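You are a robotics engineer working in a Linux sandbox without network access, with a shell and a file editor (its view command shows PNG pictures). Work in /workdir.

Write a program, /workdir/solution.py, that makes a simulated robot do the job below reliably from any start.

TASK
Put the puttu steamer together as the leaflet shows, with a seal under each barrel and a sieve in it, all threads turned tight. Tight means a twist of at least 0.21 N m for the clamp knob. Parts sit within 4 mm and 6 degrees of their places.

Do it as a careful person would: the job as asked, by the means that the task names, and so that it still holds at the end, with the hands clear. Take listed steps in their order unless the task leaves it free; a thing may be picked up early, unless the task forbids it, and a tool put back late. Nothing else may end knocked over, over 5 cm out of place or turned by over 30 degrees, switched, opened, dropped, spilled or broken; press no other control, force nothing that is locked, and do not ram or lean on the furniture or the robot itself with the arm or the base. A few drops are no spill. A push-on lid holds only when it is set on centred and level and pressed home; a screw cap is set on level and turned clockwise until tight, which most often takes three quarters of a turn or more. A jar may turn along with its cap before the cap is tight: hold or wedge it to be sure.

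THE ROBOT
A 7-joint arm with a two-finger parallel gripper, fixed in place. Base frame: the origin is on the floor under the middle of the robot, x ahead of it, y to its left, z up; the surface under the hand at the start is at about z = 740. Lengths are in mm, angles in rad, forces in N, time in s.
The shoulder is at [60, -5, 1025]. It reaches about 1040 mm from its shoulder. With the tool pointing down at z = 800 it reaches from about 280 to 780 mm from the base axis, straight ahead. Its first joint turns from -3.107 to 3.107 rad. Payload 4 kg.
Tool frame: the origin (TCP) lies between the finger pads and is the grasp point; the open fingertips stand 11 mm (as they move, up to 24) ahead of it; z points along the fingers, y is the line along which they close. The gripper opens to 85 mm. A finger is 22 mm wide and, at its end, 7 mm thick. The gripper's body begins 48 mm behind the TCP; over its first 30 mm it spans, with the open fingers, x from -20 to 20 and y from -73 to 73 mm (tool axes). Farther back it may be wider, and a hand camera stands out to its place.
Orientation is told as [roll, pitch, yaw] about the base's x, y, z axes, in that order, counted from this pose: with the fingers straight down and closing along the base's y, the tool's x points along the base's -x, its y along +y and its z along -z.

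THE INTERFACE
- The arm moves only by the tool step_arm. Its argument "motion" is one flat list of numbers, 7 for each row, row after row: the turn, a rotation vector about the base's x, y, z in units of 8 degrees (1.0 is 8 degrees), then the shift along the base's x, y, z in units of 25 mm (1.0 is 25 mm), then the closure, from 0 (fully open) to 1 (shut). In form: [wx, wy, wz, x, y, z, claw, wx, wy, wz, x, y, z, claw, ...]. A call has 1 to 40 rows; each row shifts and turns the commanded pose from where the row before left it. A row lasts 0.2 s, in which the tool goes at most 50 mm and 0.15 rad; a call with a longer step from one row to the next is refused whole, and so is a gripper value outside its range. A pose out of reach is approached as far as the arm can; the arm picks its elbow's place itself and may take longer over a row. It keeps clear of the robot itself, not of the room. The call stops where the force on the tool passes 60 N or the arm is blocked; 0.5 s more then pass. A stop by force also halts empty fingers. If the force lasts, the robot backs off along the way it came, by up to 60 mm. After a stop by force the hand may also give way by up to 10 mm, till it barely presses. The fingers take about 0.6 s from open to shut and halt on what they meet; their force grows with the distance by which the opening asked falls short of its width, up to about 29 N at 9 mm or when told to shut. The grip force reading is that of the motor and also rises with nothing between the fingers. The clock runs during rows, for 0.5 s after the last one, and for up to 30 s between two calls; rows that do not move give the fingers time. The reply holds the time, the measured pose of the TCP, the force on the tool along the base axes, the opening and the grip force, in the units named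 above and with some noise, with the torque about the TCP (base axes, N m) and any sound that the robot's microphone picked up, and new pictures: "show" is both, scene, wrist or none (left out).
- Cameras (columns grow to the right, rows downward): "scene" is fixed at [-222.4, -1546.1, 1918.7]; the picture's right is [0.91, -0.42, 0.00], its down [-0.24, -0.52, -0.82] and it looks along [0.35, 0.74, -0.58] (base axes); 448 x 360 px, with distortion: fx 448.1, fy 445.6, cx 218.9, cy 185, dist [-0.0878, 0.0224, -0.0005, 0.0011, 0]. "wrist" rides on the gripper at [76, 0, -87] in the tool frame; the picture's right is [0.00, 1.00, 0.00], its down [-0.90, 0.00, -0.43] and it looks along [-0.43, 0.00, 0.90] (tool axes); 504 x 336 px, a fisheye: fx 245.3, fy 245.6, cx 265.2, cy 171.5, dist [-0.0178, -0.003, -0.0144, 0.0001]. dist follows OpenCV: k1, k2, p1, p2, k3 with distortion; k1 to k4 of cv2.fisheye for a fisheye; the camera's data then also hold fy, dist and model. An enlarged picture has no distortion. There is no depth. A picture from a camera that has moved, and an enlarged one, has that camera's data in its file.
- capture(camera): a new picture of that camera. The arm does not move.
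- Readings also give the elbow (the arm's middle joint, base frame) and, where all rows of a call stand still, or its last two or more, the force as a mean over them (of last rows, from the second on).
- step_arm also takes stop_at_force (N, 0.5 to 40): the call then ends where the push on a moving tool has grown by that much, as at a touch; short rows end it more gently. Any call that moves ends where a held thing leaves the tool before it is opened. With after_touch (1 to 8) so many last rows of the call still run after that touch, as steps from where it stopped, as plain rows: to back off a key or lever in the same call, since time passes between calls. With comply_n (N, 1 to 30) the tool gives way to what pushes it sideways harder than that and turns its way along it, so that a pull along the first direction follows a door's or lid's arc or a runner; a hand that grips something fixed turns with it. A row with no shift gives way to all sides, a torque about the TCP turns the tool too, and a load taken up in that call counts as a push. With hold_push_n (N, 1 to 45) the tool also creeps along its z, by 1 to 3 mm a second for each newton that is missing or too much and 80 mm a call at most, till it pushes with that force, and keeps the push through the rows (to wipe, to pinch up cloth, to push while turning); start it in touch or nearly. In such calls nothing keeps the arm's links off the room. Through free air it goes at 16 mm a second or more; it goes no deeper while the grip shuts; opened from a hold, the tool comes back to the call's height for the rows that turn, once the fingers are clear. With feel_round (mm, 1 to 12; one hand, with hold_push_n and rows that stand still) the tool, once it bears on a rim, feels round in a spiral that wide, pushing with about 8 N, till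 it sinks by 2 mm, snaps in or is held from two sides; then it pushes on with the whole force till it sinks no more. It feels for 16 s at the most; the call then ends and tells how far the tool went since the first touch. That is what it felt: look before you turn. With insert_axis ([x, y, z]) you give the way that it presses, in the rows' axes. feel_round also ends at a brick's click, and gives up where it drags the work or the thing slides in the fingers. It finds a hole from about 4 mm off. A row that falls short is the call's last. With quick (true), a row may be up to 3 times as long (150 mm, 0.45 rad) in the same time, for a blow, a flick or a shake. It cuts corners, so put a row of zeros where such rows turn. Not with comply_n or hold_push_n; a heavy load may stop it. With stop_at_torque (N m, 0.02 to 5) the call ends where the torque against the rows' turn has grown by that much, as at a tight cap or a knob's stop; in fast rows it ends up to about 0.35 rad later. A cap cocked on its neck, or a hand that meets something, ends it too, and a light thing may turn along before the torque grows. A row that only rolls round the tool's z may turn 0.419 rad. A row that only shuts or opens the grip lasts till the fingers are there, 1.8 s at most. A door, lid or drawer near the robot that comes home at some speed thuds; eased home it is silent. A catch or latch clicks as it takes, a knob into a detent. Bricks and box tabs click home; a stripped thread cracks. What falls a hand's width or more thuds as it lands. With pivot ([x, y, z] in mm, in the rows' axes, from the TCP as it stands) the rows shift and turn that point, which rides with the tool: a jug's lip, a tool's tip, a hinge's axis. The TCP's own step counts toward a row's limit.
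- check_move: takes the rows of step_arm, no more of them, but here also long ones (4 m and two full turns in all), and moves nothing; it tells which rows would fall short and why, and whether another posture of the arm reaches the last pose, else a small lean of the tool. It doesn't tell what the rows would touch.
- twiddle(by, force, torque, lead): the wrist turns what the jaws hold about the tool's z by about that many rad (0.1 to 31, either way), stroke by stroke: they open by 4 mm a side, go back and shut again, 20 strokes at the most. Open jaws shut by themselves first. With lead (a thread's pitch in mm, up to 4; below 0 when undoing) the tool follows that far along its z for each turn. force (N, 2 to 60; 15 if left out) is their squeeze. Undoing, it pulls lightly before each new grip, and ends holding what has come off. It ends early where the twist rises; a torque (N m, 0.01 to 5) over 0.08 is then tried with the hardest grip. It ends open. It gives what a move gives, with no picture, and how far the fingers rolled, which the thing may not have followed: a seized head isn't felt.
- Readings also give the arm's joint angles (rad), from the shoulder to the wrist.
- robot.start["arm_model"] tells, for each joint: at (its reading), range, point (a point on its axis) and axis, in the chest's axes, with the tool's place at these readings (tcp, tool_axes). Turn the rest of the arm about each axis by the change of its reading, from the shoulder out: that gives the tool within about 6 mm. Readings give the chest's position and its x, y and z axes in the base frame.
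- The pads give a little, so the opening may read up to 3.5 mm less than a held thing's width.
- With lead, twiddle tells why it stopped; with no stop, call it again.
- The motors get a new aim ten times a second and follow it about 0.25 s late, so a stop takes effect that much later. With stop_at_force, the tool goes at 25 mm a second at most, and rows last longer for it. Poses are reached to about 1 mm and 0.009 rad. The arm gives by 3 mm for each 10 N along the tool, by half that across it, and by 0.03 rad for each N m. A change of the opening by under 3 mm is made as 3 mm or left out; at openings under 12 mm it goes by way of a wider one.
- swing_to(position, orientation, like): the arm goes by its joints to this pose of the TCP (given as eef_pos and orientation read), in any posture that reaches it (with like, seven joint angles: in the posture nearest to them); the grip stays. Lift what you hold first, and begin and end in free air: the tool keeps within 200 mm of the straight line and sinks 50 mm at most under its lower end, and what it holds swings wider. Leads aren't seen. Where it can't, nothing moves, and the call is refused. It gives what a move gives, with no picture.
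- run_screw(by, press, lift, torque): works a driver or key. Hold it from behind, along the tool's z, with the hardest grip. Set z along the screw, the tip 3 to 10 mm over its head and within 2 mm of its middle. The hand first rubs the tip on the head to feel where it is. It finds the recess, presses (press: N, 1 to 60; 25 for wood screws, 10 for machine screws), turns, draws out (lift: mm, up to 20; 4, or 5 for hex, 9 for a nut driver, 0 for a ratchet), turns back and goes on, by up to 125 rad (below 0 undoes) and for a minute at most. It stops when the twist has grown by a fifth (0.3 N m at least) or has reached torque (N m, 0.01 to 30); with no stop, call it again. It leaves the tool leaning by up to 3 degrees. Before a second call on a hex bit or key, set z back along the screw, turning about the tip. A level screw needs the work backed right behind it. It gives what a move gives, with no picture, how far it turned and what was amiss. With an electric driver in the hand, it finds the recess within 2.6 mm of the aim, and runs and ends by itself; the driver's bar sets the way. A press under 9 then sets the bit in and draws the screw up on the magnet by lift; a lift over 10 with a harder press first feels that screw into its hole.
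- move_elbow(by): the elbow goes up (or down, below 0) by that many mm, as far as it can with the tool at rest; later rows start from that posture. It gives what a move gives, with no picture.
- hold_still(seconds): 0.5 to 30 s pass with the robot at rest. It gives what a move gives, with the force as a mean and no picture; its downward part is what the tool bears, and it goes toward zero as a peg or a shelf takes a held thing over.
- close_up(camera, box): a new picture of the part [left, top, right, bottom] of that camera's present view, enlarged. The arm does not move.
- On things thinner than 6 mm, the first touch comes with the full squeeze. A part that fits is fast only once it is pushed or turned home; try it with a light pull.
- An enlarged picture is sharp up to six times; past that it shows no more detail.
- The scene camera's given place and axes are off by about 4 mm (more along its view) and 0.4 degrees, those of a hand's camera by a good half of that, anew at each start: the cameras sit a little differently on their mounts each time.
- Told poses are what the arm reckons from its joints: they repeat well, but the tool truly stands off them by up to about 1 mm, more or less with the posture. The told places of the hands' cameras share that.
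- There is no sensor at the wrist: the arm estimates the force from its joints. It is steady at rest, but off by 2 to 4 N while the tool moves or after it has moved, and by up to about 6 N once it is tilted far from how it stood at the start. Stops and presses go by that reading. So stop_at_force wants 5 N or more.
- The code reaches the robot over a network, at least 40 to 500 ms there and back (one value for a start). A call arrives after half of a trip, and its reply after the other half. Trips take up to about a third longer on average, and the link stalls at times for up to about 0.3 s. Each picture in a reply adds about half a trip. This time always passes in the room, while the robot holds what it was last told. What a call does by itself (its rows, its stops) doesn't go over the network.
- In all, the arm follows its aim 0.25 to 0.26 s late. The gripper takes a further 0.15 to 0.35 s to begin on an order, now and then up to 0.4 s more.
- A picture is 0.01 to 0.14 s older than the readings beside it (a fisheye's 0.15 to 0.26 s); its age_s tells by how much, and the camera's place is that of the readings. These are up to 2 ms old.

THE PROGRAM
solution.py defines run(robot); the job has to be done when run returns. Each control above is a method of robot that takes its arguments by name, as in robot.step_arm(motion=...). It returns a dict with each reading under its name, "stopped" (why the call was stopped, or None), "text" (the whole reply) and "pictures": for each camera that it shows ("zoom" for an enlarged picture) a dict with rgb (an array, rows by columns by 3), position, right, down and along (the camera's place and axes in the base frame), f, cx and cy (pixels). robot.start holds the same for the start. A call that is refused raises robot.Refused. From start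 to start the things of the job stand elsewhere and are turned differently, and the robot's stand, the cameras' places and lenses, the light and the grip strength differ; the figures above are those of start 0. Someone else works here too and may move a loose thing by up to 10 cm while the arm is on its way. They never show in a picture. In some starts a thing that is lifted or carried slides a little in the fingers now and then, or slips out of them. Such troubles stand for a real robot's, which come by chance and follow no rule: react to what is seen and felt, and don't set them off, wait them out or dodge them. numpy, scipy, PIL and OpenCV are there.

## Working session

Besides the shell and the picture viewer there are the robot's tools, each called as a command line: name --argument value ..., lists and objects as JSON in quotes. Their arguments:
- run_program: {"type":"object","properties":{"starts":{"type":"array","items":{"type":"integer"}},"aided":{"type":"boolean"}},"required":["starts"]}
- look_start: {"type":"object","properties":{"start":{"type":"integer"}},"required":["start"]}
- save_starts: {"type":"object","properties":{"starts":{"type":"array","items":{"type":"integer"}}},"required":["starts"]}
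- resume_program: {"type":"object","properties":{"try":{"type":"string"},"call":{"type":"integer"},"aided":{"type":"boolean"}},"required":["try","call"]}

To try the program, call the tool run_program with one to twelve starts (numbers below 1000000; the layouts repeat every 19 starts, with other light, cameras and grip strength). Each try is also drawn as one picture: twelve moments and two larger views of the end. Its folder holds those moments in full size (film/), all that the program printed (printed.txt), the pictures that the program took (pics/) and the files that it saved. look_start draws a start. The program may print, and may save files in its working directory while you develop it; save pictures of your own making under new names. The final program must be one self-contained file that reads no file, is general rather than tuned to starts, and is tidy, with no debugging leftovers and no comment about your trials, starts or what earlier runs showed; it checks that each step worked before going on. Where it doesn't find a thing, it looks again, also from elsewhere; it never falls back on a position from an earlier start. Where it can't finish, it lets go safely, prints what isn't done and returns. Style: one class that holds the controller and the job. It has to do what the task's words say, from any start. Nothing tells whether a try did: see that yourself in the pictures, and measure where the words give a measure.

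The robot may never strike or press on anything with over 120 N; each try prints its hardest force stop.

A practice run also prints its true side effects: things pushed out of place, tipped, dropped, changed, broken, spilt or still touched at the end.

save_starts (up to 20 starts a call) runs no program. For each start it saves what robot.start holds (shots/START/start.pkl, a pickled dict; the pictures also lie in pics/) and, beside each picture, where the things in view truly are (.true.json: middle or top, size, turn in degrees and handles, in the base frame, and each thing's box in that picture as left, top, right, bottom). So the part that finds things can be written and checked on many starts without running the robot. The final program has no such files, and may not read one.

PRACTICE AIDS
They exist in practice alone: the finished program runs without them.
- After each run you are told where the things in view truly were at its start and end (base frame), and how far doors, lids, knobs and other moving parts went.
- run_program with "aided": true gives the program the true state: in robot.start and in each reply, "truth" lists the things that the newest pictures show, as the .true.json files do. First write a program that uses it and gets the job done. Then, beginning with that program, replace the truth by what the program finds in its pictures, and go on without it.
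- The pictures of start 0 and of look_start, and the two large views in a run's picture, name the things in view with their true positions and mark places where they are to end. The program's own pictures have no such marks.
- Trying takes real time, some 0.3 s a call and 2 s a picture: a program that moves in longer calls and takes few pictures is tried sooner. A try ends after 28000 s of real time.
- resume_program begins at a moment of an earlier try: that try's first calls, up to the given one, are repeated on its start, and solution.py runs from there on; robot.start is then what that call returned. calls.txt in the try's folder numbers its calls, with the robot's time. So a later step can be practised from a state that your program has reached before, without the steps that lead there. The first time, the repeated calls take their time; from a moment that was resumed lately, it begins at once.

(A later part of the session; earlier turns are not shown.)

```bash
cd /workdir; sed -n 420,900p src/main.py
```

```text
        left, _, right = np.linalg.svd(np.array([picture['right'], picture['down'], picture['along']]).T)
        axes = left @ right
        return picture['position'] + axes @ self.mount[:3], axes @ self.turn(self.mount[3:] / 1000)

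    def project(self, picture, points):
        origin, axes = self.camera(picture)
        rays = (points - origin) @ axes
        if picture.get('model') != 'fisheye':
            return rays[..., :2] / rays[..., 2:] * picture['f'] + [picture['cx'], picture['cy']]
        off_axis = np.maximum(np.hypot(rays[..., :1], rays[..., 1:2]), 1e-9)
        angle = np.minimum(np.arctan2(off_axis, rays[..., 2:]), 1.4)
        bent = angle * np.polyval([*picture['dist'][::-1], 1], angle**2)
        return rays[..., :2] / off_axis * bent * [picture['f'], picture['fy']] + [picture['cx'], picture['cy']]

    @staticmethod
    def sample(image, pixels):
        grid = pixels.reshape(-1, pixels.shape[-2], 2).astype(np.float32)
        return cv2.remap(image, grid, None, cv2.INTER_LINEAR).reshape(pixels.shape[:-1] + image.shape[2:])

    def snap(self):
        return self.robot.capture(camera='wrist')['pictures']['wrist']

    def zoom(self, points):
        """An enlarged picture that holds these points, or the whole picture if they fill much of it."""
        right, down, along = (self.rotation @ CAMERA_AXES).T
        view = dict(self.lens, position=self.position + self.rotation @ CAMERA_PLACE, right=right, down=down, along=along)
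        pixels = self.project(view, points)
        middle, half = (pixels.max(0) + pixels.min(0)) / 2, max(np.ptp(pixels, axis=0).max() / 2, 36)
        size = self.lens['rgb'].shape[1::-1]
        box = np.clip([middle - half, middle + half], 0, size)
        if half > 135 or np.ptp(box, axis=0).min() < 20:
            return self.snap()
        return self.robot.close_up(camera='wrist', box=[float(value) for value in box.ravel()])['pictures']['zoom']

    def view_pose(self, target, distance, swivel=np.pi, lean=0.0, floor=TABLE + 50):
        """A clear, reachable pose from which the camera looks at the target; it slants outward if it has to."""
        azimuth = self.azimuth(target)
        for slant in (0, 0.1, -0.1, 0.2, -0.2, 0.3, 0.45, 0.6):
            rotation = self.turn(slant * self.heading(azimuth - np.pi / 2)) @ self.orient(azimuth + swivel, lean)
            for extra in (0, 30, 60, 100, 150):
                position = target - rotation @ (CAMERA_PLACE + (distance + extra) * CAMERA_AXES[:, 2])
                clear = self.lifted(position, rotation, floor)[2] == position[2]
                if clear and self.reachable(position, rotation):
                    return position, rotation
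        return None

    def look_at(self, target, distance, lean=0.35):
        """Takes the camera above the target, with the fingers out of its view."""
        view = self.view_pose(target, distance, lean=lean)
        if view is None:
            raise RuntimeError('no view from above is free')
        self.travel(*view, OPEN)

    # ---------------------------------------------------------------- finding things from afar

    @staticmethod
    def hue(rgb):
        return np.log((rgb[..., 0] + 5.0) / (rgb[..., 1] + 5.0))

    def shades(self, picture):
        """How much each pixel looks like each shade; the last layer marks pixels that the open hand leaves free."""
        def ramp(values, none, full):
            return np.clip((values - none) / (full - none), 0, 1)

        rgb = cv2.GaussianBlur(picture['rgb'].astype(np.float32), (0, 0), 0.6)
        rows, columns = np.indices(rgb.shape[:2])
        u, v = abs(columns - picture['cx']) / picture['f'], (rows - picture['cy']) / picture['fy']
        fingers = np.interp(u, [0.27, 0.28, 0.46, 0.6, 0.8, 1], [0.4, 0.12, 0.12, 0.3, 0.3, 0.5])
        free = (np.hypot(u, v) < 1) & (v < fingers)
        hue, light = self.hue(rgb), rgb[..., 1]
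        mat, warm = ramp(hue / self.mat_hue, 0.3, 0.7), ramp(hue, 0.15, 0.35)
        weight = (mat * free).astype(np.float32)
        mat_light = (cv2.GaussianBlur(weight * light, (0, 0), 20) + 1) / (cv2.GaussianBlur(weight, (0, 0), 20) + 0.01)
        grey = (1 - mat) * (1 - warm)
        dark, metal = grey * ramp(light / mat_light, 0.85, 0.65), grey * ramp(light / mat_light, 0.5, 0.7)
        slope = np.hypot(*np.gradient(np.log(rgb + 15), axis=(0, 1))).max(2)
        layers = [mat, warm, ramp(hue, 0.5, 0.8), dark, metal, 1 - mat, ramp(light / mat_light, 0.28, 0.12),
                  mat + dark, ramp(slope, 0.02, 0.08), free]
        return [layer.astype(np.float32) for layer in layers]

    def chart(self, views, grid, shade, height, shift=0):
        """A shade over a level grid, as a mean over the views; near views count more."""
        total, weights = 0.0, 0.03
        coarse = cv2.resize(grid, None, fx=0.125, fy=0.125, interpolation=cv2.INTER_AREA) + self.up(height)
        for picture, shades in views:
            sight = picture['position'] - coarse
            toward = sight * [1, 1, 0] / (np.linalg.norm(sight[..., :2], axis=2, keepdims=True) + 1e-6)
            pixels = cv2.resize(self.project(picture, coarse + shift * toward), grid.shape[1::-1])
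            weight = (450 / np.linalg.norm(sight, axis=2)) ** 4
            if shift:
                weight = weight * np.clip(np.linalg.norm(sight[..., :2], axis=2) / 100 - 0.7, 0, 1)
            weight = cv2.resize(weight, grid.shape[1::-1]) * self.sample(shades[-1], pixels)
            total, weights = total + weight * self.sample(shades[shade], pixels), weights + weight
        return (total / weights).astype(np.float32)

    def grid(self, pitch=CELL):
        steps = (np.arange(int(2000 / pitch) // 8 * 8) + 0.5) * pitch - 1000
        x, y = np.meshgrid(SHOULDER[0] + steps, SHOULDER[1] + steps)
        return np.dstack([x, y, np.full_like(x, TABLE)])

    def best_match(self, chart, grid, poses, pattern):
        """The pose (x, y, turn) at which groups of points (shade, height, points) agree best with the charts."""
        score = 1.0
        for shade, height, points in pattern:
            spots = poses[:, :1] + 1j * poses[:, 1:2] + np.exp(1j * poses[:, 2:]) * np.ravel(points)
            cells = (np.dstack([spots.real, spots.imag]) - grid[0, 0, :2]) / (grid[0, 1, 0] - grid[0, 0, 0])
            cells = np.clip(np.round(cells).astype(int), 0, len(grid) - 1)
            score = score * (0.05 + chart(shade, height)[cells[..., 1], cells[..., 0]].mean(1))
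        x, y, angle = poses[np.argmax(score)]
        return np.array([x, y, TABLE, 0, 0, angle]), np.max(score)

    def detect(self, pictures):
        """Updates the table's outline, the boiler, the leaflet and the parts that stand on the table."""
        grid, views, charts = self.grid(), [(picture, self.shades(picture)) for picture in pictures], {}

        def chart(shade, height, shift=0):
            if (shade, height, shift) not in charts:
                charts[shade, height, shift] = self.chart(views, grid, shade, height, shift)
            return charts[shade, height, shift]

        def away(pose):
            return np.hypot(grid[..., 0] - pose[0], grid[..., 1] - pose[1])

        _, labels, sizes, _ = cv2.connectedComponentsWithStats((chart(MAT, 4) > 0.8).astype(np.uint8))
        mat = labels == 1 + np.argmax(sizes[1:, cv2.CC_STAT_AREA])
        on_table = np.zeros(mat.shape, np.uint8)
        cv2.fillConvexPoly(on_table, cv2.convexHull(cv2.findNonZero(mat.astype(np.uint8))), 1)
        self.inside = CELL * cv2.distanceTransform(on_table, cv2.DIST_L2, 5)

        if self.leaflet is not None:
            depth, across, _ = np.moveaxis((grid - self.leaflet[:3]) @ self.axes(self.leaflet), 2, 0)
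            self.inside[(depth > 0) & (abs(across) < 213)] = 0

        self.loose, taken = [], []
        for kind, part in PARTS.items():
            wanted = part.count - self.fitted.get(kind, 0)
            score = (self.inside > (25 if kind == 'barrel' else 5)).astype(np.float32)
            for shade, inner, outer, height, shift in part.looks if wanted else []:
                steps = np.arange(-int(outer / CELL), int(outer / CELL) + 1) * CELL
                distance = np.hypot(*np.meshgrid(steps, steps))
                ring = ((inner <= distance) & (distance <= outer)).astype(np.float32)
                score *= cv2.filter2D(chart(shade, height, shift), -1, ring / ring.sum()).clip(0)
            if kind == 'boiler' and self.steamer is not None:
                score[away(self.steamer) < 4] *= 2
            for pose, radius in taken:
                score[away(pose) < radius + part.radius - 5] = 0
            for _ in range(wanted):
                cell = np.unravel_index(score.argmax(), score.shape)
                if score[cell] < (0.5 if kind in ('knob', 'sieve') else 0.25):
                    break
                pose = np.append(grid[cell], [0, 0, 0])
                self.loose.append(Record(kind=kind, pose=pose, stray=False))
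                taken.append((pose, part.radius))
                score[away(pose) < 2 * part.radius - 5] = 0

        lugs = STUD_CIRCLE * np.exp(1j * THIRDS)[:, None] + [-6, 6, -7j, 7j]
        handles = np.array([[128j], [-128j]]) + np.arange(-24, 25, 8)
        patterns = {'boiler': [(METAL, 77, lugs), (DARK, 60, handles)], 'deck': [(METAL, 4, lugs)]}
        for thing in self.loose:
            if thing.kind in patterns:
                poses = np.array([[*thing.pose[:2], angle] for angle in np.arange(0, 2 * np.pi, 0.01)])
                thing.pose = self.best_match(chart, grid, poses, patterns[thing.kind])[0]
        if self.loose and self.loose[0].kind == 'boiler':
            pose = self.loose.pop(0).pose
            if self.fitted['deck']:
                pose[5] = self.steamer[5]
            if not self.fitted['gasket'] or np.linalg.norm(pose[:2] - self.steamer[:2]) > 5:
                self.steamer = pose
            if not self.fitted['gasket']:
                self.find_leaflet(chart, grid)

    def missing(self):
        """The kinds of which not all parts are known."""
        return [kind for kind in ORDER if self.fitted[kind] + sum(thing.kind == kind for thing in self.loose) < PARTS[kind].count]

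    def find_leaflet(self, chart, grid):
        """The leaflet stands behind the boiler: finds the middle and the direction of its lower edge."""
        azimuth = self.azimuth(self.steamer)
        edge, ends = 1j * np.linspace(-200, 200, 15), np.array([[-1j], [1j]])
        pattern = [(SOLID, 4, edge + 8), (MAT, 4, edge - 8), (SOLID, 4, 202 * ends + [8, 16]), (MAT, 4, 222 * ends + [0, 8])]
        tried = [(*(self.steamer[:3] + self.turn([0, 0, azimuth]) @ [behind, beside, 0])[:2], azimuth + angle)
                 for behind in range(110, 420, 8) for beside in range(-300, 301, 10) for angle in [0]]
        poses = (np.array(tried)[:, None] + np.outer(np.arange(-0.7, 0.71, 0.035), [0, 0, 1])).reshape(-1, 3)
        pose, score = self.best_match(chart, grid, poses, pattern)
        if score > 0.3:
            self.leaflet = pose

    def overview(self, azimuth, radius):
        """A picture from high above of the table round this place."""
        station = max(radius, 380)
        rotation = self.orient(azimuth + np.pi, 0.44 - np.arctan2(station - radius, 480))
        camera = SHOULDER * [1, 1, 0] + station * self.heading(azimuth) + self.up(TABLE + 480)
        goal = self.to_polar(camera - rotation @ CAMERA_PLACE, rotation)
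        if self.steamer is not None:
            self.travel(*self.from_polar(goal), OPEN)
        else:
            self.raise_elbow()
            start = self.here()
            raised = np.maximum(start, [-np.inf, 0, goal[2], -np.inf, -np.inf, -np.inf])
            self.follow(self.subdivide([start, raised, goal], 48, 0.145) + [goal] * 2)
        return self.snap()

    def survey(self):
        """Looks the whole table over, and again from other places while something is missing."""
        pictures = self.pictures = []
        if self.facing is None:
            self.facing, grid = self.azimuth(self.position), self.grid(25)
            for _ in range(2):
                pictures.append(self.overview(self.facing, 330))
                hues = self.hue(np.array([picture['rgb'] for picture in pictures]))
                self.mat_hue = np.median(hues[hues < -0.2])
                mat = self.chart([(picture, self.shades(picture)) for picture in pictures], grid, MAT, 0)
                self.facing = self.azimuth(grid[mat > 0.8].mean(0))
        else:
            pictures.append(self.overview(self.facing, 330))
        for stations in ([(0.8, 300), (0.85, 630), (0.28, 650), (-0.28, 650), (-0.85, 630), (-0.8, 300)],
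                         [(-1.15, 480), (-0.55, 480), (0, 250), (0, 520), (0.55, 480), (1.15, 480)]):
            pictures += [self.overview(self.facing + angle, radius) for angle, radius in stations]
            self.detect(pictures)
            if self.steamer is not None and not self.missing():
                break
        if self.steamer is None:
            raise RuntimeError('the boiler is not to be seen')

    # ---------------------------------------------------------------- finding strays

    def suspects(self):
        """Places on the table where the survey shows something that no known thing explains, the plainest first."""
        ring = self.heading(np.arange(16) * np.pi / 8)
        solids = [np.vstack([[x, y, z] + (radius + 7) * ring for z in (TABLE, top + 5)]) for x, y, radius, top in self.obstacles()]
        if self.leaflet is not None:
            corners = [[depth, side, height] for depth, height in ((-12, 0), (130, 285), (295, 0)) for side in (-225, 225)]
            solids.append(corners @ self.axes(self.leaflet).T + self.leaflet[:3])
        grid, views = self.grid(), [(picture, self.shades(picture)) for picture in self.pictures]
        for (picture, shades), solid in itertools.product(views, solids):
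            edges = np.linspace(solid[:, None], solid[None], 5).reshape(-1, 3)
            cv2.fillConvexPoly(shades[-1], cv2.convexHull(self.project(picture, edges).astype(np.int32)), 0)
        unexplained = cv2.GaussianBlur(self.chart(views, grid, SOLID, 8) * (self.inside > 12), (0, 0), 12 / CELL)
        places = []
        while unexplained.max() > 0.1 and len(places) < 5:
            places.append(grid[np.unravel_index(unexplained.argmax(), unexplained.shape)])
            unexplained[np.linalg.norm(grid - places[-1], axis=2) < 70] = 0
        return places

    def likeness(self, views, kind, middles, axes, slack):
        """How well the marks of a part with these middles and axes stand out in the views, give or take some slack.
        It may be hidden in one of them."""
        ends = np.array([-0.6, -0.2, 0.2, 0.6] + 6 * [1] + [0.6, 0.2, -0.2, -0.6] + 6 * [-1])[:, None]
        angles = np.concatenate([np.zeros(4), np.linspace(0.25, np.pi - 0.25, 6)])
        angles = np.append(angles, angles + np.pi)[:, None]
        part, totals = PARTS[kind], np.zeros((len(views), len(middles)))
        for total, (picture, shades) in zip(totals, views):
            sight = picture['position'] - middles
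            facing = np.sum(sight * axes, 1) / np.linalg.norm(sight, axis=1)
            across = np.cross(axes, sight)
            across /= np.linalg.norm(across, axis=1, keepdims=True)
            along = np.cross(axes, across) * np.sign(facing)[:, None]
            rim = np.cos(angles) * across[:, None] + np.sin(angles) * along[:, None]
            for shade, radius, bottom, top, end in part.marks:
                inner, outer = (middles[:, None] + max(radius + grow, radius / 4) * rim + axes[:, None] * (
                    (top + bottom - part.height) / 2 + max((top - bottom) / 2 + grow, 0) * ends) for grow in (-2.5, 3 + slack))
                spread = cv2.dilate(shades[shade] * shades[-1], np.ones((2 * int(slack) + 1,) * 2))
                contrast = self.sample(spread, self.project(picture, inner)) * (
                    1 - 0.7 * self.sample(shades[shade], self.project(picture, outer)))
                shows = 4 * end * facing - 2.2 if shade == BLACK else 0.3 + 2 * end * facing if end else 1
                total += np.clip(shows, 0, 1) * (contrast.mean(1) - 0.3)
        return np.sort(totals, 0)[int(len(views) > 3):].mean(0)

    def match_stray(self, views, kind, place, reach):
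        """The likeliest pose of a part near this place, by trying poses at random and then round the best ones."""
        part, random = PARTS[kind], np.random.default_rng(0)
        known = self.columns([thing for thing in self.loose + self.installed() if thing.kind not in ('gasket', 'deck')])
        known[:, 2] += min(part.height / 2, *(piece[0] for piece in part.body)) - 3
        rests, highest = np.array(part.rests), place[2] - TABLE + 0.7 * reach
        steepest = np.pi if len(rests) > 1 else np.pi / 2
        # A try is x, y, the height of the lowest point over the table, the tilt and its direction.
        tries = random.uniform([*place[:2] - reach, 0, 0, -np.pi], [*place[:2] + reach, highest, steepest, np.pi], (12000, 5))
        for spread in 0.82 ** np.arange(16):
            resting, on_steamer = random.random(len(tries)) < 0.4, self.apart(tries.T, self.steamer) < 100
            tries[:, 2:4] = np.clip(tries[:, 2:4], 0, [np.inf, steepest])
            tries[resting, 2] = DECK_TOP * on_steamer[resting]
            tries[resting, 3] = rests[abs(tries[resting, 3:4] - rests).argmin(1)]
            axes = np.sin(tries[:, 3:4]) * self.heading(tries[:, 4]) + np.cos(tries[:, 3:4]) * self.up(1)
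            depth = np.max([radius * np.sin(tries[:, 3]) + (part.height / 2 - height) * axes[:, 2]
                            for radius, *heights in part.body for height in heights], 0)
            middles = np.column_stack([tries[:, :2], TABLE + tries[:, 2] + depth])
            scores = self.likeness(views, kind, middles, axes, 8 * spread) + 0.04 * resting + 0.3 * (axes @ self.pointing).clip(max=0)
            scores -= np.where(on_steamer, tries[:, 2] < 80 * self.fitted['deck'], tries[:, 2] > 15)
            scores -= np.any((np.linalg.norm(middles[:, None, :2] - known[:, :2], axis=2) < known[:, 2])
                             & (middles[:, 2:] < known[:, 3] + 5), 1)
            order = np.argsort(-scores)
            tries = tries[random.choice(order[:int(20 + 200 * spread)], 1500)]
            tries += random.normal(size=tries.shape) * spread * [10, 10, 10, 0.4, 0.4] * random.random((1500, 1))
            tries[:150, 3:] = np.column_stack([np.pi - tries[:150, 3], tries[:150, 4] + np.pi])
            tries[150:300, 3:] = random.uniform([0, -np.pi], [steepest, np.pi], (150, 2))
        axis, hinge = axes[order[0]], np.cross(self.up(1), axes[order[0]])
        tilt = hinge * np.arccos(axis[2]) / max(np.linalg.norm(hinge), 1e-9)
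        return np.array([*middles[order[0]] - axis * part.height / 2, *tilt[:2], 0]), scores[order[0]]

    def examine(self, kind, place, reach):
        """Looks at a place from several sides for a part in any pose; returns that pose, if it is there.
        What shows far from the middle of a wide search gets a look of its own."""
        part, views = PARTS[kind], []
        for swivel, lean in ((np.pi, 0), (np.pi + 2.1, 0), (np.pi - 1, -0.3), (np.pi - 2.1, 0)):
            view = self.view_pose(place + self.up(15), 220 + part.radius, swivel, lean, CRUISE)
            if view is not None:
                self.travel(*view, OPEN)
                picture = self.snap()
                views.append((picture, self.shades(picture)))
        if len(views) < 2:
            return None
        pose, score = self.match_stray(views, kind, place, reach + max(part.radius, part.height / 2))
        middle = pose[:3] + self.axes(pose)[:, 2] * part.height / 2
        if reach > 50 and score > part.match / 2 and self.apart(middle, place) > 45:
            return self.examine(kind, middle - self.up(15), 25)
        return pose if score > part.match else None

    def search(self, kind, unsure):
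        """Looks from nearby for the missing parts of a kind: where the survey has them, where it shows something
        unknown, and on the steamer. A stray is one that does not stand free and upright on the table."""
        places = [(thing.pose[:3], 25, thing) for thing in unsure]
        places += [(place, 25, None) for place in self.suspects() if all(self.apart(place, thing.pose) > 40 for thing in unsure)]
        for place, reach, thing in places + [(self.steamer[:3] + self.up(LIP_TOP), 125, None)]:
            pose = self.examine(kind, place, reach) if kind in self.missing() else None
            if pose is None:
                continue
            room = self.apart(pose, self.steamer) - PARTS[kind].radius - STUD_CIRCLE
            if np.hypot(*pose[3:5]) > 0.12 or pose[2] > TABLE + 5 or room < 20:
                self.loose.append(Record(kind=kind, pose=pose, stray=True))
            elif thing:
                self.loose.append(Record(kind=kind, pose=np.append(pose[:2], thing.pose[2:]), stray=False))
            else:
                self.loose.append(Record(kind=kind, pose=np.array([*pose[:2], TABLE, 0, 0, 0]), stray=kind == 'deck'))

    def take_stock(self):
        """Surveys the table anew after a trouble. If the part in work is somewhere else, it may have tipped over."""
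        before = [thing for thing in self.loose if not thing.stray]
        self.survey()

        def among(thing, others):
            return any(other.kind == thing.kind and self.apart(other.pose, thing.pose) < 15 for other in others)

        kind = next((kind for kind in ORDER if self.fitted[kind] < PARTS[kind].count), None)
        unsure = [thing for thing in self.loose if thing.kind == kind and not among(thing, before)]
        self.forget(*unsure)
        for thing in before:
            if thing.kind in self.missing() and not among(thing, self.loose):
                self.loose.append(thing)
        if kind in self.missing():
            self.search(kind, unsure)
        for thing in unsure:
            if kind in self.missing() and not among(thing, self.loose):
                self.loose.append(thing)

    def forget(self, *things):
        self.loose = [other for other in self.loose if not any(other is thing for thing in things)]

    # ---------------------------------------------------------------- measuring from nearby

    def circle(self, radius, height, side=ALL, middle=(0, 0, 0)):
        """Rows of point, outward normal and side along a level circle."""
        count = int(np.clip(4 * radius, 24, 120))
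        normals = self.heading(np.arange(count) * 2 * np.pi / count)
        return np.column_stack([radius * normals + middle + self.up(height), normals, np.full(count, side)])

    def outline(self, kind):
        if kind == 'stud':
            return self.circle(2.9, STUD_TOP)
        if kind == 'nozzle':
            return self.circle(5.45, NOZZLE_TOP)
        rows = [self.circle(*edge) for edge in PARTS[kind].edges]
        if kind == 'deck':
            for index, nozzle in enumerate(NOZZLE_CIRCLE * self.heading(THIRDS + np.pi / 3)):
                top = [(5.45, 30), (22.5, 147.2), (27.7, 150.7)][sum(index < self.fitted[on] for on in ('barrel', 'lid'))]
                rows += 2 * [self.circle(*top, ALL, nozzle)]
        if kind == 'boiler':
            rows += [[*self.turn([0, 0, angle]) @ [along, 10 * side, 76], *self.heading(angle + side * np.pi / 2), ALL]
                     for angle in THIRDS for side in (-1, 1) for along in np.linspace(106, 122, 12)]
        return np.vstack(rows)

    def fit(self, picture, outline, pose, spans, slack):
        """Fits an outline to the picture's edges: a search within spans of the pose, then least squares with the
        pose's likely errors (slack). Returns the pose and the share of the outline that lies on an edge."""
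        pose, spans, slack = (np.array(values, float) for values in (pose, spans, slack))
        origin, axes = self.camera(picture)[0], self.axes(pose)
        facing = np.sum((outline[:, 3:6] @ axes.T) * (origin - pose[:3] - outline[:, :3] @ axes.T), 1)
        outline = outline[outline[:, 6] * facing >= 0]

        def pixels(at):
            return self.project(picture, outline[:, :3] @ self.axes(at).T + at[:3])

        def across(at):
            tangents = np.cross([0, 0, 1], outline[:, 3:6])
            along = self.project(picture, (outline[:, :3] + 0.1 * tangents) @ self.axes(at).T + at[:3]) - pixels(at)
            return along[:, ::-1] * [1, -1] / np.linalg.norm(along, axis=1, keepdims=True)

        rgb = picture['rgb'].astype(np.float32)
        seen = np.all((pixels(pose) > 4) & (pixels(pose) < np.array(rgb.shape[1::-1]) - 5), 1)
        if seen.sum() < 12:
            return pose, 0.0
        outline = outline[seen]
        scale = picture['f'] / np.median((outline[:, :3] @ axes.T + pose[:3] - origin) @ self.camera(picture)[1][:, 2])

        def step_heights(places, normals, width):
            """How much the colour changes across an edge at these pixels, as a share of the brightness."""
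            smooth = cv2.GaussianBlur(rgb, (0, 0), 0.7 * width)
            ahead, behind = (self.sample(smooth, places + sign * width * normals) for sign in (1, -1))
            change = np.linalg.norm(ahead - behind, axis=-1) * (ahead.any(-1) & behind.any(-1))
            return change, change / (np.linalg.norm(ahead + behind, axis=-1) / 2 + 25)

        best, lever = pose.copy(), np.linalg.norm(outline[:, :2], axis=1).max()
        units = np.array([1, 1, 1, lever, lever, lever])
        reach = spans * units
        while reach.max() > 0.6:
            pitch = reach.max() / {1: 30, 2: 12}.get(np.count_nonzero(reach), 6)
            steps = [np.arange(-np.ceil(span / pitch), np.ceil(span / pitch) + 1) * pitch for span in reach]
            tries = np.array(list(itertools.product(*steps))) / units
            turned = {tuple(angles): outline[:, :3] @ self.axes(best + [0, 0, 0, *angles]).T
                      for angles in np.unique(tries[:, 3:], axis=0)}
            places = self.project(picture, np.array([turned[tuple(t[3:])] + best[:3] + t[:3] for t in tries]))
            contrast = step_heights(places, across(best), max(1.0, 0.6 * pitch * scale))[1]
            best += tries[np.argmax(np.mean(contrast / (contrast + 0.15), 1))]
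            reach = (spans > 0) * 1.5 * pitch * (pitch > 0.45)

        free, share = slack > 0, 0.0
        for window in (1.5, 0.9, 0.7):
            normals, offsets = across(best), np.linspace(-1, 1, 41) * max(window * scale, 2.0)
            places = pixels(best)[:, None] + offsets[:, None] * normals[:, None]
            change, contrast = step_heights(places, normals[:, None], max(0.9, 0.25 * scale))
            peak, rows = change.argmax(1), np.arange(len(outline))
            found = (contrast[rows, peak] > 0.06) & (peak > 0) & (peak < 40)
            edges, grain = places[rows, peak], max(0.2 * scale, 0.35)

            def misfit(values):
                at = best.copy()
                at[free] = values
                return np.sum((pixels(at) - edges) * normals, 1)[found] / grain

            def residuals(values):
                errors = misfit(values)
                return np.append(np.sign(errors) * np.sqrt(np.log1p(errors**2)), 2 * (values - pose[free]) / slack[free])

            best[free] = least_squares(residuals, best[free], x_scale=slack[free]).x
            share = np.sum(abs(misfit(best[free])) < 1.7) / len(outline)
        return best, share

    def measure(self, kind, pose, spans, slack):
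        """Takes a close picture of a thing that is about at this pose and fits its outline."""
        outline = self.outline(kind)
        points = outline[:, :3] @ self.axes(pose).T + pose[:3]
        margins = (np.array(spans[:3]) + 3) * np.vstack([np.eye(3), -np.eye(3)])
        picture = self.zoom((points[:, None] + margins).reshape(-1, 3))
        return (*self.fit(picture, outline, pose, spans, slack), picture)

    def calibrate(self):
        """Finds how the camera sits on its mount from views of the deck's three holes."""
        deck = self.choose('deck')
        holes = NOZZLE_CIRCLE * self.heading(THIRDS + np.pi / 3) + self.up(30)
        sights = []
        for distance, swivel, lean in ((250, np.pi, 0.44), (180, 2.1, 0), (180, 0.9, 0), (330, 2.4, 0),
                                       (200, np.pi, -0.3), (180, 4.1, 0), (180, 5.3, 0)):
            view = self.view_pose(deck.pose[:3] + self.up(30), distance, swivel, lean)
            if view is None:
                continue
            self.travel(*view)
            pose, share, picture = self.measure('deck', deck.pose, [12, 12, 0, 0, 0, 0.06], [20, 20, 5, 0.02, 0.02, 1])
            if share < 0.45:
                raise RuntimeError('the deck is not where it was')
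            sights.append((picture, self.project(picture, holes @ self.axes(pose).T + pose[:3])))
        if len(sights) < 4:
            raise RuntimeError('too few views of the deck are free')

        def residuals(values):
            self.mount = values[:6]
            points = holes @ self.turn([0, 0, values[8]]).T + [*values[6:8], TABLE + values[9]]
            errors = [(self.project(picture, points) - seen).ravel() / picture['f'] * 1000 for picture, seen in sights]
            return np.concatenate([*errors, values[:6] / [3, 3, 3, 5, 5, 5], values[9:] / 0.7])

        result = least_squares(residuals, [0, 0, 0, 0, 0, 0, *deck.pose[[0, 1, 5]], 0], loss='soft_l1', f_scale=2)
        if np.sqrt(np.mean(residuals(result.x) ** 2)) > 4:
            self.mount = np.zeros(6)
```

```bash
cd /workdir; sed -n 900,1373p src/main.py
```

```text
            self.mount = np.zeros(6)
            raise RuntimeError('the views of the deck disagree')

    def measure_boiler(self):
        """Finds the boiler's middle and the direction of its studs from right above."""
        self.look_at(self.steamer[:3] + self.up(LIP_TOP), 290)
        pose, share, _ = self.measure('boiler', self.steamer, [8, 8, 0, 0, 0, 0.05], [10, 10, 0, 0, 0, 1])
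        if share < 0.3:
            raise RuntimeError('the boiler is not where it was')
        self.steamer[[0, 1, 5]] = pose[[0, 1, 5]]

    def locate_deck(self):
        """Finds the steamer anew by its deck, and says whether that worked."""
        deck = self.steamer + [0, 0, PARTS['deck'].seat, 0, 0, 0]
        self.look_at(deck[:3], 290)
        for spans in ([24, 24, 0, 0, 0, 0.2], [8, 8, 0, 0, 0, 0.05], [0, 0, 0, 0, 0, 1.05]):
            pose, share, _ = self.measure('deck', deck, spans, [30, 30, 0, 0, 0, 1])
            if share > 0.35:
                self.steamer[[0, 1, 5]] = pose[[0, 1, 5]]
                return True
        return False

    # ---------------------------------------------------------------- taking and setting down

    def choose(self, kind):
        """The next part to take: a stray on the steamer first, one on the table when its neighbours are gone."""
        def rank(thing):
            in_the_way = self.apart(thing.pose, self.steamer) < STUD_CIRCLE + PARTS[kind].radius
            return thing.stray * (-1 if in_the_way else 1), self.radius(thing.pose)

        things = [thing for thing in self.loose if thing.kind == kind]
        if not things:
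            raise RuntimeError(f'no {kind} is to be seen')
        return min(things, key=rank)

    def grasp_position(self, kind, foot, rotation, side=0):
        """Where the TCP is when the pads' ends hold a part that has its foot there."""
        part, slope = PARTS[kind], np.arccos(min(1.0, -rotation[2, 2]))
        pinch = foot + side * part.wall * rotation[:, 1] * [1, 1, 0]
        pinch[2] += part.hold + 8 * np.cos(slope) + 11 * np.sin(slope)
        return pinch - (self.fingertip(part.width) - 8) * rotation[:, 2]

    def plan_grasp(self, thing):
        """The tool's axes, and the side for a ring, that keep the hand most upright and clear of the neighbours."""
        part, foot, obstacles = PARTS[thing.kind], thing.pose[:3], self.obstacles(but=thing)
        swivels = np.arange(0.8, 5.5, 0.13)
        if thing.kind == 'deck':
            swivels = (thing.pose[5] + np.pi - self.azimuth(foot) + np.add.outer(THIRDS, [-0.2, 0, 0.2]).ravel()) % (2 * np.pi)
        best = (np.inf, None, None)
        for lean in (0, 0.1, -0.1, 0.2, -0.2, 0.3, -0.3, 0.4, -0.4, 0.5, 0.6, 0.7, 0.8, 0.9, 1.0):
            awkward = 40 * abs(lean) + (100 if thing.kind in ('knob', 'seal') else 5) * (lean != 0)
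            for swivel, side in itertools.product(swivels if awkward < best[0] else [], (-1, 1) if part.wall else (0,)):
                # A small ring would swing round between leaning pads, so the hand tilts sideways for it.
                tilt = (0, -side * abs(lean)) if thing.kind == 'seal' else (lean, 0)
                rotation = self.orient(self.azimuth(foot) + swivel, *tilt)
                position = self.grasp_position(thing.kind, foot, rotation, side)
                if self.reachable(position, rotation) and self.reachable(position + self.up(CRUISE - foot[2]), rotation):
                    cost = awkward + 2 * abs(swivel - np.pi) + self.crowding(position, rotation, part.opening, obstacles)
                    best = min(best, (cost, rotation, side), key=lambda plan: plan[0])
        if best[1] is None:
            raise RuntimeError(f'the {thing.kind} is out of reach')
        return best[1:]

    def grip(self, thing, position, rotation, width, slack):
        """Lowers the open fingers round a part, shuts them and lifts it off."""
        opening = self.opening
        if self.move(position, step=5, stop_at_force=9):
            raise RuntimeError(f'the fingers met something on their way to the {thing.kind}')
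        if abs(self.set_fingers(0) - width) > min(slack, width - 3):
            self.set_fingers(opening)
            raise RuntimeError(f'the fingers missed the {thing.kind}')
        azimuth, _, _, swivel, lean, _ = self.to_polar(self.position, self.rotation)
        held = self.orient(azimuth + swivel, lean, self.to_polar(position, rotation)[5])
        foot = self.rotation.T @ (thing.pose[:3] - self.position)
        foot[1] = rotation[:, 1] @ (thing.pose[:3] - position)
        self.forget(thing)
        self.pointing = np.zeros(3)
        self.load = Record(kind=thing.kind, foot=foot, axes=held.T @ self.axes(thing.pose), width=self.reply['grip_width'])
        self.move(position + self.up(12), step=6)

    def pick(self, thing):
        """Takes a part that stands on the table."""
        kind, part = thing.kind, PARTS[thing.kind]
        rotation, side = self.plan_grasp(thing)
        clearance = self.up(part.height - part.hold + 38)
        self.travel(self.grasp_position(kind, thing.pose[:3], rotation, side) + clearance, rotation, part.opening)
        turns = kind == 'deck'
        pose, share, _ = self.measure(kind, thing.pose, [10, 10, 0, 0, 0, 0.06 * turns], [10, 10, 0, 0, 0, turns])
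        if share < 0.4:
            self.forget(thing)
            raise RuntimeError(f'the {kind} is not where it was')
        thing.pose = pose
        position = self.grasp_position(kind, pose[:3], rotation, side)
        self.move(position + self.up(part.height - part.hold + 12), rotation)
        self.grip(thing, position, rotation, part.width, 4)

    def load_pose(self):
        """Where the held part is taken to be."""
        return self.pose_of(self.position + self.rotation @ self.load.foot, self.rotation @ self.load.axes)

    def measure_load(self):
        """Sees how the part sits in the fingers: it may have slid down, and a ring may have swung or sagged."""
        kind = self.load.kind
        spans, slack = {'gasket': ([14, 14, 6, 0, 0, 0], [8, 8, 5, 0.05, 0.05, 0]),
                        'seal': ([3, 3, 6, 0, 0, 0], [1.5, 1.5, 5, 0.1, 0.1, 0]),
                        'deck': ([0, 0, 6, 0, 0, 0.06], [1, 1, 5, 0, 0, 0.1])}.get(kind, ([2, 2, 6, 0, 0, 0], [0.7, 0.7, 5, 0, 0, 0]))
        pose, share, _ = self.measure(kind, self.load_pose() - [0, 0, 3, 0, 0, 0], spans, slack)
        if share > 0.35:
            self.load.foot = self.rotation.T @ (pose[:3] - self.position)
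            self.load.axes = self.rotation.T @ self.axes(pose)

    def upright_tilt(self):
        """The tool's lean and side at which its load is upright."""
        return self.to_polar(self.position, self.load.axes.T)[4:]

    def plan_placing(self, seat):
        """The tool's axes that keep the hand clear of the steamer's other parts when the load is at its seat."""
        kind, part = self.load.kind, PARTS[self.load.kind]
        swivels = np.arange(0.8, 5.5, 0.13)
        if kind == 'deck':
            offset = self.load_pose()[5] - self.azimuth(self.position) - self.to_polar(self.position, self.rotation)[3]
            swivels = (seat[5] - offset - self.azimuth(seat) + THIRDS) % (2 * np.pi)
        obstacles, plans = self.obstacles(), []
        for swivel in swivels:
            rotation = self.orient(self.azimuth(seat) + swivel, *self.upright_tilt())
            position = np.append(seat[:2], TABLE + part.touch) - rotation @ self.load.foot
            if self.reachable(position, rotation) and self.reachable(self.lifted(position, rotation), rotation):
                cost = 4 * abs(swivel - np.pi) + self.crowding(position, rotation, part.width + 12, obstacles)
                plans.append((cost, rotation))
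        if not plans:
            raise RuntimeError(f'the place of the {kind} is out of reach')
        return min(plans, key=lambda plan: plan[0])[1]

    def sight_seat(self, seat, rotation):
        """Carries the load to where the camera sees past it onto what it goes on, and measures that."""
        part = PARTS[self.load.kind]
        mark, top, size = {'gasket': ('boiler', LIP_TOP, 0), 'deck': (None, STUD_TOP, 0), 'knob': ('stud', STUD_TOP, 8),
                           'weight': ('deck', NOZZLE_TOP, 8), 'seal': ('nozzle', NOZZLE_TOP, 11),
                           'barrel': ('nozzle', NOZZLE_TOP, 11)}.get(self.load.kind, ('barrel', BARREL_TOP, 26))
        position = self.lifted(np.append(seat[:2], TABLE + top + 25) - rotation @ self.load.foot, rotation)
        if size:
            forward = np.cross(rotation[:, 1], [0, 0, -1.0])
            camera = rotation @ (CAMERA_PLACE - self.load.foot)
            drop = (position + rotation @ self.load.foot)[2] - TABLE - top
            past = camera @ forward + (part.radius + 2 - camera @ forward) * (1 + drop / camera[2]) + size
            position = self.lifted(position - max(past, 0) * forward, rotation)
        self.travel(position, rotation)
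        if mark is None:
            return seat
        expected = seat.copy()
        expected[2] = TABLE + (PARTS[mark].seat if mark in ORDER else 0)
        turns = mark in ('boiler', 'deck')
        span = 3.5 if mark == 'stud' else 6
        pose, share, _ = self.measure(mark, expected, [span, span, 0, 0, 0, 0.03 * turns], [3, 3, 0, 0, 0, 0.1 * turns])
        if share < 0.2:
            raise RuntimeError(f'the {mark} is not where it was')
        return np.array([*pose[:2], seat[2], 0, 0, pose[5]])

    def foot_height(self):
        return self.load_pose()[2] - TABLE

    def work_in(self, seat):
        """Lets a load that has caught on a rim find its way in, by a light push or else by feeling round."""
        kind = self.load.kind
        for feeling in ({}, {'feel_round': 3}):
            if self.foot_height() > PARTS[kind].touch + 3:
                self.follow([self.here()] * 8, hold_push_n=7, insert_axis=[0, 0, -1], **feeling)
        pose, share, _ = self.measure(kind, self.load_pose(), [10, 10, 0, 0, 0, 0], [5, 5, 0, 0, 0, 0])
        seat[:2] = (pose if share > 0.4 else self.load_pose())[:2]

    def insert(self, seat):
        """Lowers the load into its place by feel; returns that place as measured."""
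        kind, part = self.load.kind, PARTS[self.load.kind]
        rotation = self.plan_placing(seat)
        for _ in range(3):
            seat = self.sight_seat(seat, rotation)
            self.measure_load()
            held = self.pose_of(seat[:3], rotation @ self.load.axes)
            twist = self.within_third(seat[5] - held[5]) if kind == 'deck' else 0
            rotation = self.turn([0, 0, twist]) @ self.turn([*-held[3:5], 0]) @ rotation
            level = np.append(seat[:2], TABLE) - rotation @ self.load.foot
            self.move(np.append(level[:2], self.aim[0][2]), rotation)
            self.move(level + self.up(part.entry + 7), rotation, step=20)
            self.offered = True
            if kind == 'sieve':
                if not self.lower(level[2] + part.entry - 8, 6):
                    self.lower(level[2] + part.touch, 6, step=5)
                    return seat
            else:
                self.lower(level[2] + part.touch - 4, 7)
                if kind in ('knob', 'weight', 'barrel', 'lid') and self.foot_height() > part.touch + 3:
                    self.work_in(seat)
                if self.foot_height() < part.touch + 3:
                    return seat
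        raise RuntimeError(f'the {kind} does not go into its place')

    def sunk(self, points, position, rotation, gap):
        """The position, above or under this one, at which the lowest of these points is so high over the table."""
        return np.append(position[:2], TABLE + gap - (points @ rotation[2]).min())

    def clear_of_table(self, position, rotation, opening):
        points = self.hand_points(opening)
        return np.all(points @ rotation[2] + position[2] > TABLE + np.where(points[:, 2] < -30, 12, 1))

    def plan_setting_down(self, opening):
        """A free spot, and the tool's pose there, at which the load will stand. If the hand cannot lean so far, it
        is to lie with its top end away from the arm, so that the next grasp can stand it up."""
        load, part, obstacles = self.load, PARTS[self.load.kind], self.obstacles()
        body, bulk = self.skin(load.kind) @ load.axes.T + load.foot, self.bulk(load.width, load)
        (ideal, side), tipping = self.upright_tilt(), np.arctan(2 * part.radius / part.height) - 0.2
        side, leans = side * (abs(side) < 0.5), np.clip([ideal, *np.arange(-0.5, 1.65, 0.1)], -0.5, 1.6)
        tilts = np.arccos(np.clip([self.orient(0, lean, side)[2] @ load.axes[:, 2] for lean in leans], -1, 1))
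        ranks = np.where(tilts < tipping, tilts, 2 + abs(tilts - np.pi / 2)) + 0.1 * abs(leans)
        spots = self.grid()[::10, ::10][self.inside[::10, ::10] > 60 + part.radius]
        for _, lean, stands in sorted(zip(ranks, leans, tilts < tipping)):
            plans = []
            # A steep lean across the arm's plane would swing the elbow out low.
            for spot, swivel in itertools.product(spots, np.pi + 0.75 * np.arange(-3, 4) if lean < 0.5 else [np.pi]):
                rotation = self.orient(self.azimuth(spot) + swivel, lean, side)
                position = self.sunk(bulk, spot - rotation @ body.mean(0), rotation, 0)
                if not self.clear_of_table(position + self.up(1.5), rotation, opening):
                    break
                if 330 < self.radius(spot) < (800 if stands else 600) and self.roomy(position, rotation, 30):
                    room = self.gaps(bulk @ rotation.T + position, obstacles).min()
                    outward = (rotation @ load.axes[:, 2]) @ self.heading(self.azimuth(spot)) * (not stands)
                    detour = self.apart(spot, self.position) + 4 * max(self.radius(position) - (600 if stands else 470), 0)
                    if room > 22:
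                        cost = detour / 5 + 10 * abs(swivel - np.pi) - min(room, 70) - 100 * outward
                        plans.append((cost, spot, position, rotation))
            if plans:
                return min(plans, key=lambda plan: plan[0])[1:]
        raise RuntimeError(f'no spot is free for the {load.kind}')

    def set_down(self):
        """Puts the load on the table."""
        kind, opening = self.load.kind, min(self.load.width + 14, OPEN)
        spot, position, rotation = self.plan_setting_down(opening)
        polar = self.to_polar(position, rotation)
        if polar[4] > 0.5:
            nearer = self.from_polar(np.minimum(polar, [np.inf, 540, np.inf, np.inf, 0.4, np.inf]))
            self.travel(self.lifted(*nearer), nearer[1])
        self.travel(position + self.up(30), rotation)
        self.lower(position[2] - 2, 6)
        self.pointing = rotation @ self.load.axes[:, 2] * [1, 1, 0]
        self.release(opening)
        self.move(self.aim[0] - 25 * rotation[:, 2], step=12)
        self.loose.append(Record(kind=kind, pose=np.append(spot, [0, 0, 0]), stray=True))
        self.offered = False

    def plan_rescue(self, thing):
        """A grasp of a stray part from which the hand can turn it upright, or at least take it to the table."""
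        part, axes, obstacles = PARTS[thing.kind], self.axes(thing.pose), self.obstacles(but=thing)
        tilt, toward = np.hypot(*thing.pose[3:5]), np.arctan2(axes[1, 2], axes[0, 2])
        girths = part.girths if tilt > 0.7 or part.wall else [(part.hold + 8, part.width)]
        angles = np.arange(0, 2 * np.pi, np.pi if 0.2 < tilt < 2.9 and not part.wall else np.pi / 12)
        grasps = [(15 * rank, *girth, angle) for rank, girth in enumerate(girths) for angle in angles]
        if thing.kind in ('knob', 'weight') and abs(tilt - np.pi / 2) < 0.15:
            grasps += [(0, part.height / 2, part.height, angle) for angle in (-np.pi / 2, np.pi / 2)]
        plans = []
        for (cost, height, width, angle), lean, side in itertools.product(
                grasps, np.arange(-0.5, 1.15, 0.1), (-1, 1) if part.wall else (0,)):
            rotation = self.orient(toward + angle, lean)
            outward = rotation[:, 1] - axes[:, 2] * (rotation[:, 1] @ axes[:, 2])
            pinch = thing.pose[:3] + height * axes[:, 2] + side * part.wall * outward / (np.linalg.norm(outward) + 1e-9)
            position = pinch - (self.fingertip(width) - 7) * rotation[:, 2]
            position[2] = max(position[2], self.sunk(self.hand_points(width), position, rotation, 1.5)[2])
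            swivel = self.to_polar(position, rotation)[3]
            if abs(swivel - np.pi) < 2.7 and self.clear_of_table(position, rotation, width) \
                    and self.roomy(position, rotation, 60):
                upright = self.to_polar(position, axes.T @ rotation)[4:]
                cost += 60 * abs(lean) - pinch[2] if part.wall else 20 * abs(lean) + 60 * np.linalg.norm(upright - [0.3, 0])
                for opening, risk in ((width + 16, 0), (width + 8, 30)):
                    crowding = self.crowding(position, rotation, opening, obstacles)
                    plans.append((cost + risk + crowding + 3 * abs(swivel - np.pi), position, rotation, width, opening))
        if not plans:
            raise RuntimeError(f'the stray {thing.kind} is out of reach')
        return min(plans, key=lambda plan: plan[0])[1:]

    def rescue(self, thing):
        """Takes a part that has tipped over or fallen on the steamer, and stands it on the table."""
        position, rotation, width, opening = self.plan_rescue(thing)
        back = position - 60 * rotation[:, 2]
        self.travel(self.lifted(back, rotation, TABLE), rotation, opening)
        if self.move(back, step=5, stop_at_force=9):
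            raise RuntimeError(f'the hand met something on its way to the {thing.kind}')
        self.grip(thing, position, rotation, width, 9)
        self.move(back + self.up(12), step=5, stop_at_force=12)
        self.set_down()

    def press_seal(self, seat):
        """Pushes a seal down its nozzle with a fingertip on either side; says whether they meet it at its seat."""
        position = seat[:3] + self.up(PARTS['seal'].height + self.fingertip(48))
        self.travel(position + self.up(36), self.orient(self.azimuth(seat) + self.here()[3]), 48)
        self.lower(position[2] - 4, 14, step=3)
        print('SEAL', self.position[2] - position[2], file=_log)
        return abs(self.position[2] - position[2]) < 2.5

    def sits(self, kind, seat):
        """Whether the camera sees a part at its seat; a knob has to be down its thread."""
        depth, play = {'gasket': (2, 2.5), 'knob': (8, 3)}.get(kind, (0, 5))
        pose, share, _ = self.measure(kind, seat, [4, 4, depth, 0, 0, 0], [3, 3, depth, 0, 0, 0])
        return share > 0.3 and np.linalg.norm(pose[:2] - seat[:2]) < play and abs(pose[2] - seat[2]) < 4

    def confirm(self, kind, seat):
        """Checks by touch or by sight, from two sides if need be, that a part is at its seat."""
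        if kind == 'seal':
            return self.press_seal(seat)
        if kind == 'deck':
            return self.locate_deck()
        for lean in (0.35, 0) if kind == 'gasket' else (0, 0.35):
            self.look_at(seat[:3] + self.up(PARTS[kind].height), 150 + 1.5 * PARTS[kind].radius, lean)
            if self.sits(kind, seat):
                return True
        return False

    # ---------------------------------------------------------------- the knobs

    def screw(self, angle, step, **guard):
        """Turns the hand clockwise, following the thread; returns how far it turned."""
        start = self.here()
        self.follow(self.subdivide([start, start - [0, 0, PITCH * angle / (2 * np.pi), angle, 0, 0]], 30, step), **guard)
        return start[3] - self.here()[3]

    def wind_back(self, knob):
        """Lets the knob go, turns back as far as the wrist can and stands upright round the knob."""
        self.release(PARTS['knob'].width + 12)
        self.move(self.grasp_position('knob', knob[:3], DOWN), self.orient(self.azimuth(knob) + self.here()[3]))
        start = self.here()
        goal = np.array([*start[:3], SWIVELS[1], *start[4:]])
        self.follow(self.subdivide([start, goal], 30, 0.4) + [goal])

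    def grip_knob(self):
        if abs(self.set_fingers(0) - PARTS['knob'].width) > 4:
            raise RuntimeError('the knob is not on its stud')

    def run_down(self, knob):
        """Turns a knob that has just been set on its stud down to about a millimetre over the deck."""
        knob[2], goal = TABLE + THREAD_START, TABLE + PARTS['knob'].seat + 1.2
        while knob[2] > goal + 0.1:
            self.wind_back(knob)
            self.grip_knob()
            stroke = min((knob[2] - goal) / PITCH * 2 * np.pi, SWIVELS[1] - SWIVELS[0])
            knob[2] -= PITCH * self.screw(stroke, 0.24) / (2 * np.pi)
        self.release(PARTS['knob'].opening)

    def nudge_round(self):
        """Turns the hand a small step clockwise; returns the torque against it."""
        self.screw(0.1, 0.1)
        return self.reply['torque'][2]

    def turn_tight(self, index):
        """Turns a knob step by step till it has resisted for a while; returns the highest twist that it took."""
        if not self.locate_deck():
            raise RuntimeError('the steamer is not where it was')
        knob = self.seat('knob', index) + [0, 0, 1, 0, 0, 0]
        rotation = self.orient(self.azimuth(knob) + SWIVELS[1])
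        self.travel(self.grasp_position('knob', knob[:3], rotation) + self.up(50), rotation, PARTS['knob'].width + 12)
        knob, share, _ = self.measure('knob', knob, [5, 5, 0, 0, 0, 0], [5, 5, 0, 0, 0, 0])
        if share < 0.3:
            raise RuntimeError('a knob is not on its stud')
        position = self.grasp_position('knob', knob[:3], rotation)
        self.move(position + self.up(26), rotation)
        if self.lower(position[2], 9, step=5):
            raise RuntimeError('the fingers met something on their way to a knob')
        drag = np.mean([self.nudge_round() for _ in range(8)])
        self.grip_knob()
        excess, twists = 0.0, []
        while excess < 0.6 and len(twists) < 500:
            if self.here()[3] < SWIVELS[0]:
                self.wind_back(knob)
                self.grip_knob()
            twists.append(self.nudge_round() - drag)
            excess = max(0.0, excess + twists[-1] - 0.14)
        self.set_fingers(PARTS['knob'].width + 12)
        print('TWISTS', len(twists), round(drag, 2), np.array(twists[-12:]), file=_log)
        return max(twists[-8:])

    def tighten(self):
        """Tightens the knobs in turn, and once more, since each one shifts the load on the others."""
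        for _ in range(2):
            twists = [self.attempt(self.turn_tight, index) for index in range(3)]
        if min(twists) < TWIST_ASKED:
            raise RuntimeError('a knob does not get tight')
        self.tight = True
        self.locate_deck()

    # ---------------------------------------------------------------- the job

    def seat(self, kind, index):
        """Where a part belongs."""
        seat = self.steamer + [0, 0, PARTS[kind].seat, 0, 0, 0]
        if kind == 'knob':
            seat[:3] += STUD_CIRCLE * self.heading(seat[5] + THIRDS[index])
        elif PARTS[kind].count == 3:
            seat[:3] += NOZZLE_CIRCLE * self.heading(seat[5] + np.pi / 3 + THIRDS[index])
        return seat

    def put_on(self, kind):
        """Takes the next part of a kind and leaves it at its seat; returns that seat as measured."""
        thing = self.choose(kind)
        self.offered = False
        if thing.stray:
            self.rescue(thing)
            raise RuntimeError(f'the {kind} had to be set upright')
        if kind in ('gasket', 'deck'):
            self.measure_boiler()
        self.pick(thing)
        seat = self.insert(self.seat(kind, self.fitted[kind]))
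        if kind == 'knob':
            self.run_down(seat)
        else:
            if kind in ('barrel', 'lid'):
                self.lower(self.aim[0][2] - 8, 10, step=1)
            self.release(PARTS[kind].width + 8)
        return seat

    def install(self, kind):
        """Fits and checks one part. If the last try left it at its seat and it is nowhere else, it stays there."""
        seat = self.seat(kind, self.fitted[kind])
        self.forget(*[thing for thing in self.loose if thing.kind == kind and np.hypot(*thing.pose[3:5]) < 0.15
                      and np.all(abs(thing.pose[:3] - seat[:3]) < [5, 5, 10 if kind == 'knob' else 5])])
        if self.offered and kind in self.missing():
            if not self.confirm(kind, seat):
                print(f'the {kind} went to its place and is nowhere else, but its seat could not be confirmed')
        elif not self.confirm(kind, self.put_on(kind)):
            raise RuntimeError(f'the {kind} does not sit right')
        self.fitted[kind] += 1
        self.offered = False

    def free_hand(self):
        """Sets down what the hand holds, loosens the fingers and draws them clear."""
        if self.load and self.holding():
            self.set_down()
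        self.release(min(self.reply['grip_width'] + 8, OPEN))
        self.withdraw()

    def attempt(self, action, *arguments):
        """Does a step; after a trouble it frees the hand, finds everything anew and tries again."""
        for again in range(ROUNDS):
            try:
                if again:
                    self.free_hand()
                    if action != self.survey:
                        self.take_stock()
                    if self.fitted['deck']:
                        self.locate_deck()
                return action(*arguments)
            except RuntimeError as trouble:
                print(trouble)
        raise RuntimeError(f'no way on after {ROUNDS} tries')

    def assemble(self):
        self.attempt(self.survey)
        self.attempt(self.calibrate)
        self.detect(self.pictures)
        for kind in ORDER:
            while self.fitted[kind] < PARTS[kind].count:
                self.attempt(self.install, kind)
            if kind == 'knob' and not self.tight:
                self.tighten()

    def run(self):
        for step in (self.assemble, self.free_hand, lambda: self.overview(self.facing, 330)):
            try:
                step()
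            except RuntimeError as trouble:
                print(trouble)
        undone = [f'{part.count - self.fitted[kind]} x {kind}' for kind, part in PARTS.items()
                  if self.fitted.get(kind, part.count) < part.count] + ([] if self.tight else ['tightening the knobs'])
        print(f'not done: {", ".join(undone)}' if undone else 'the steamer is put together')


def run(robot):
    SteamerJob(robot).run()
```

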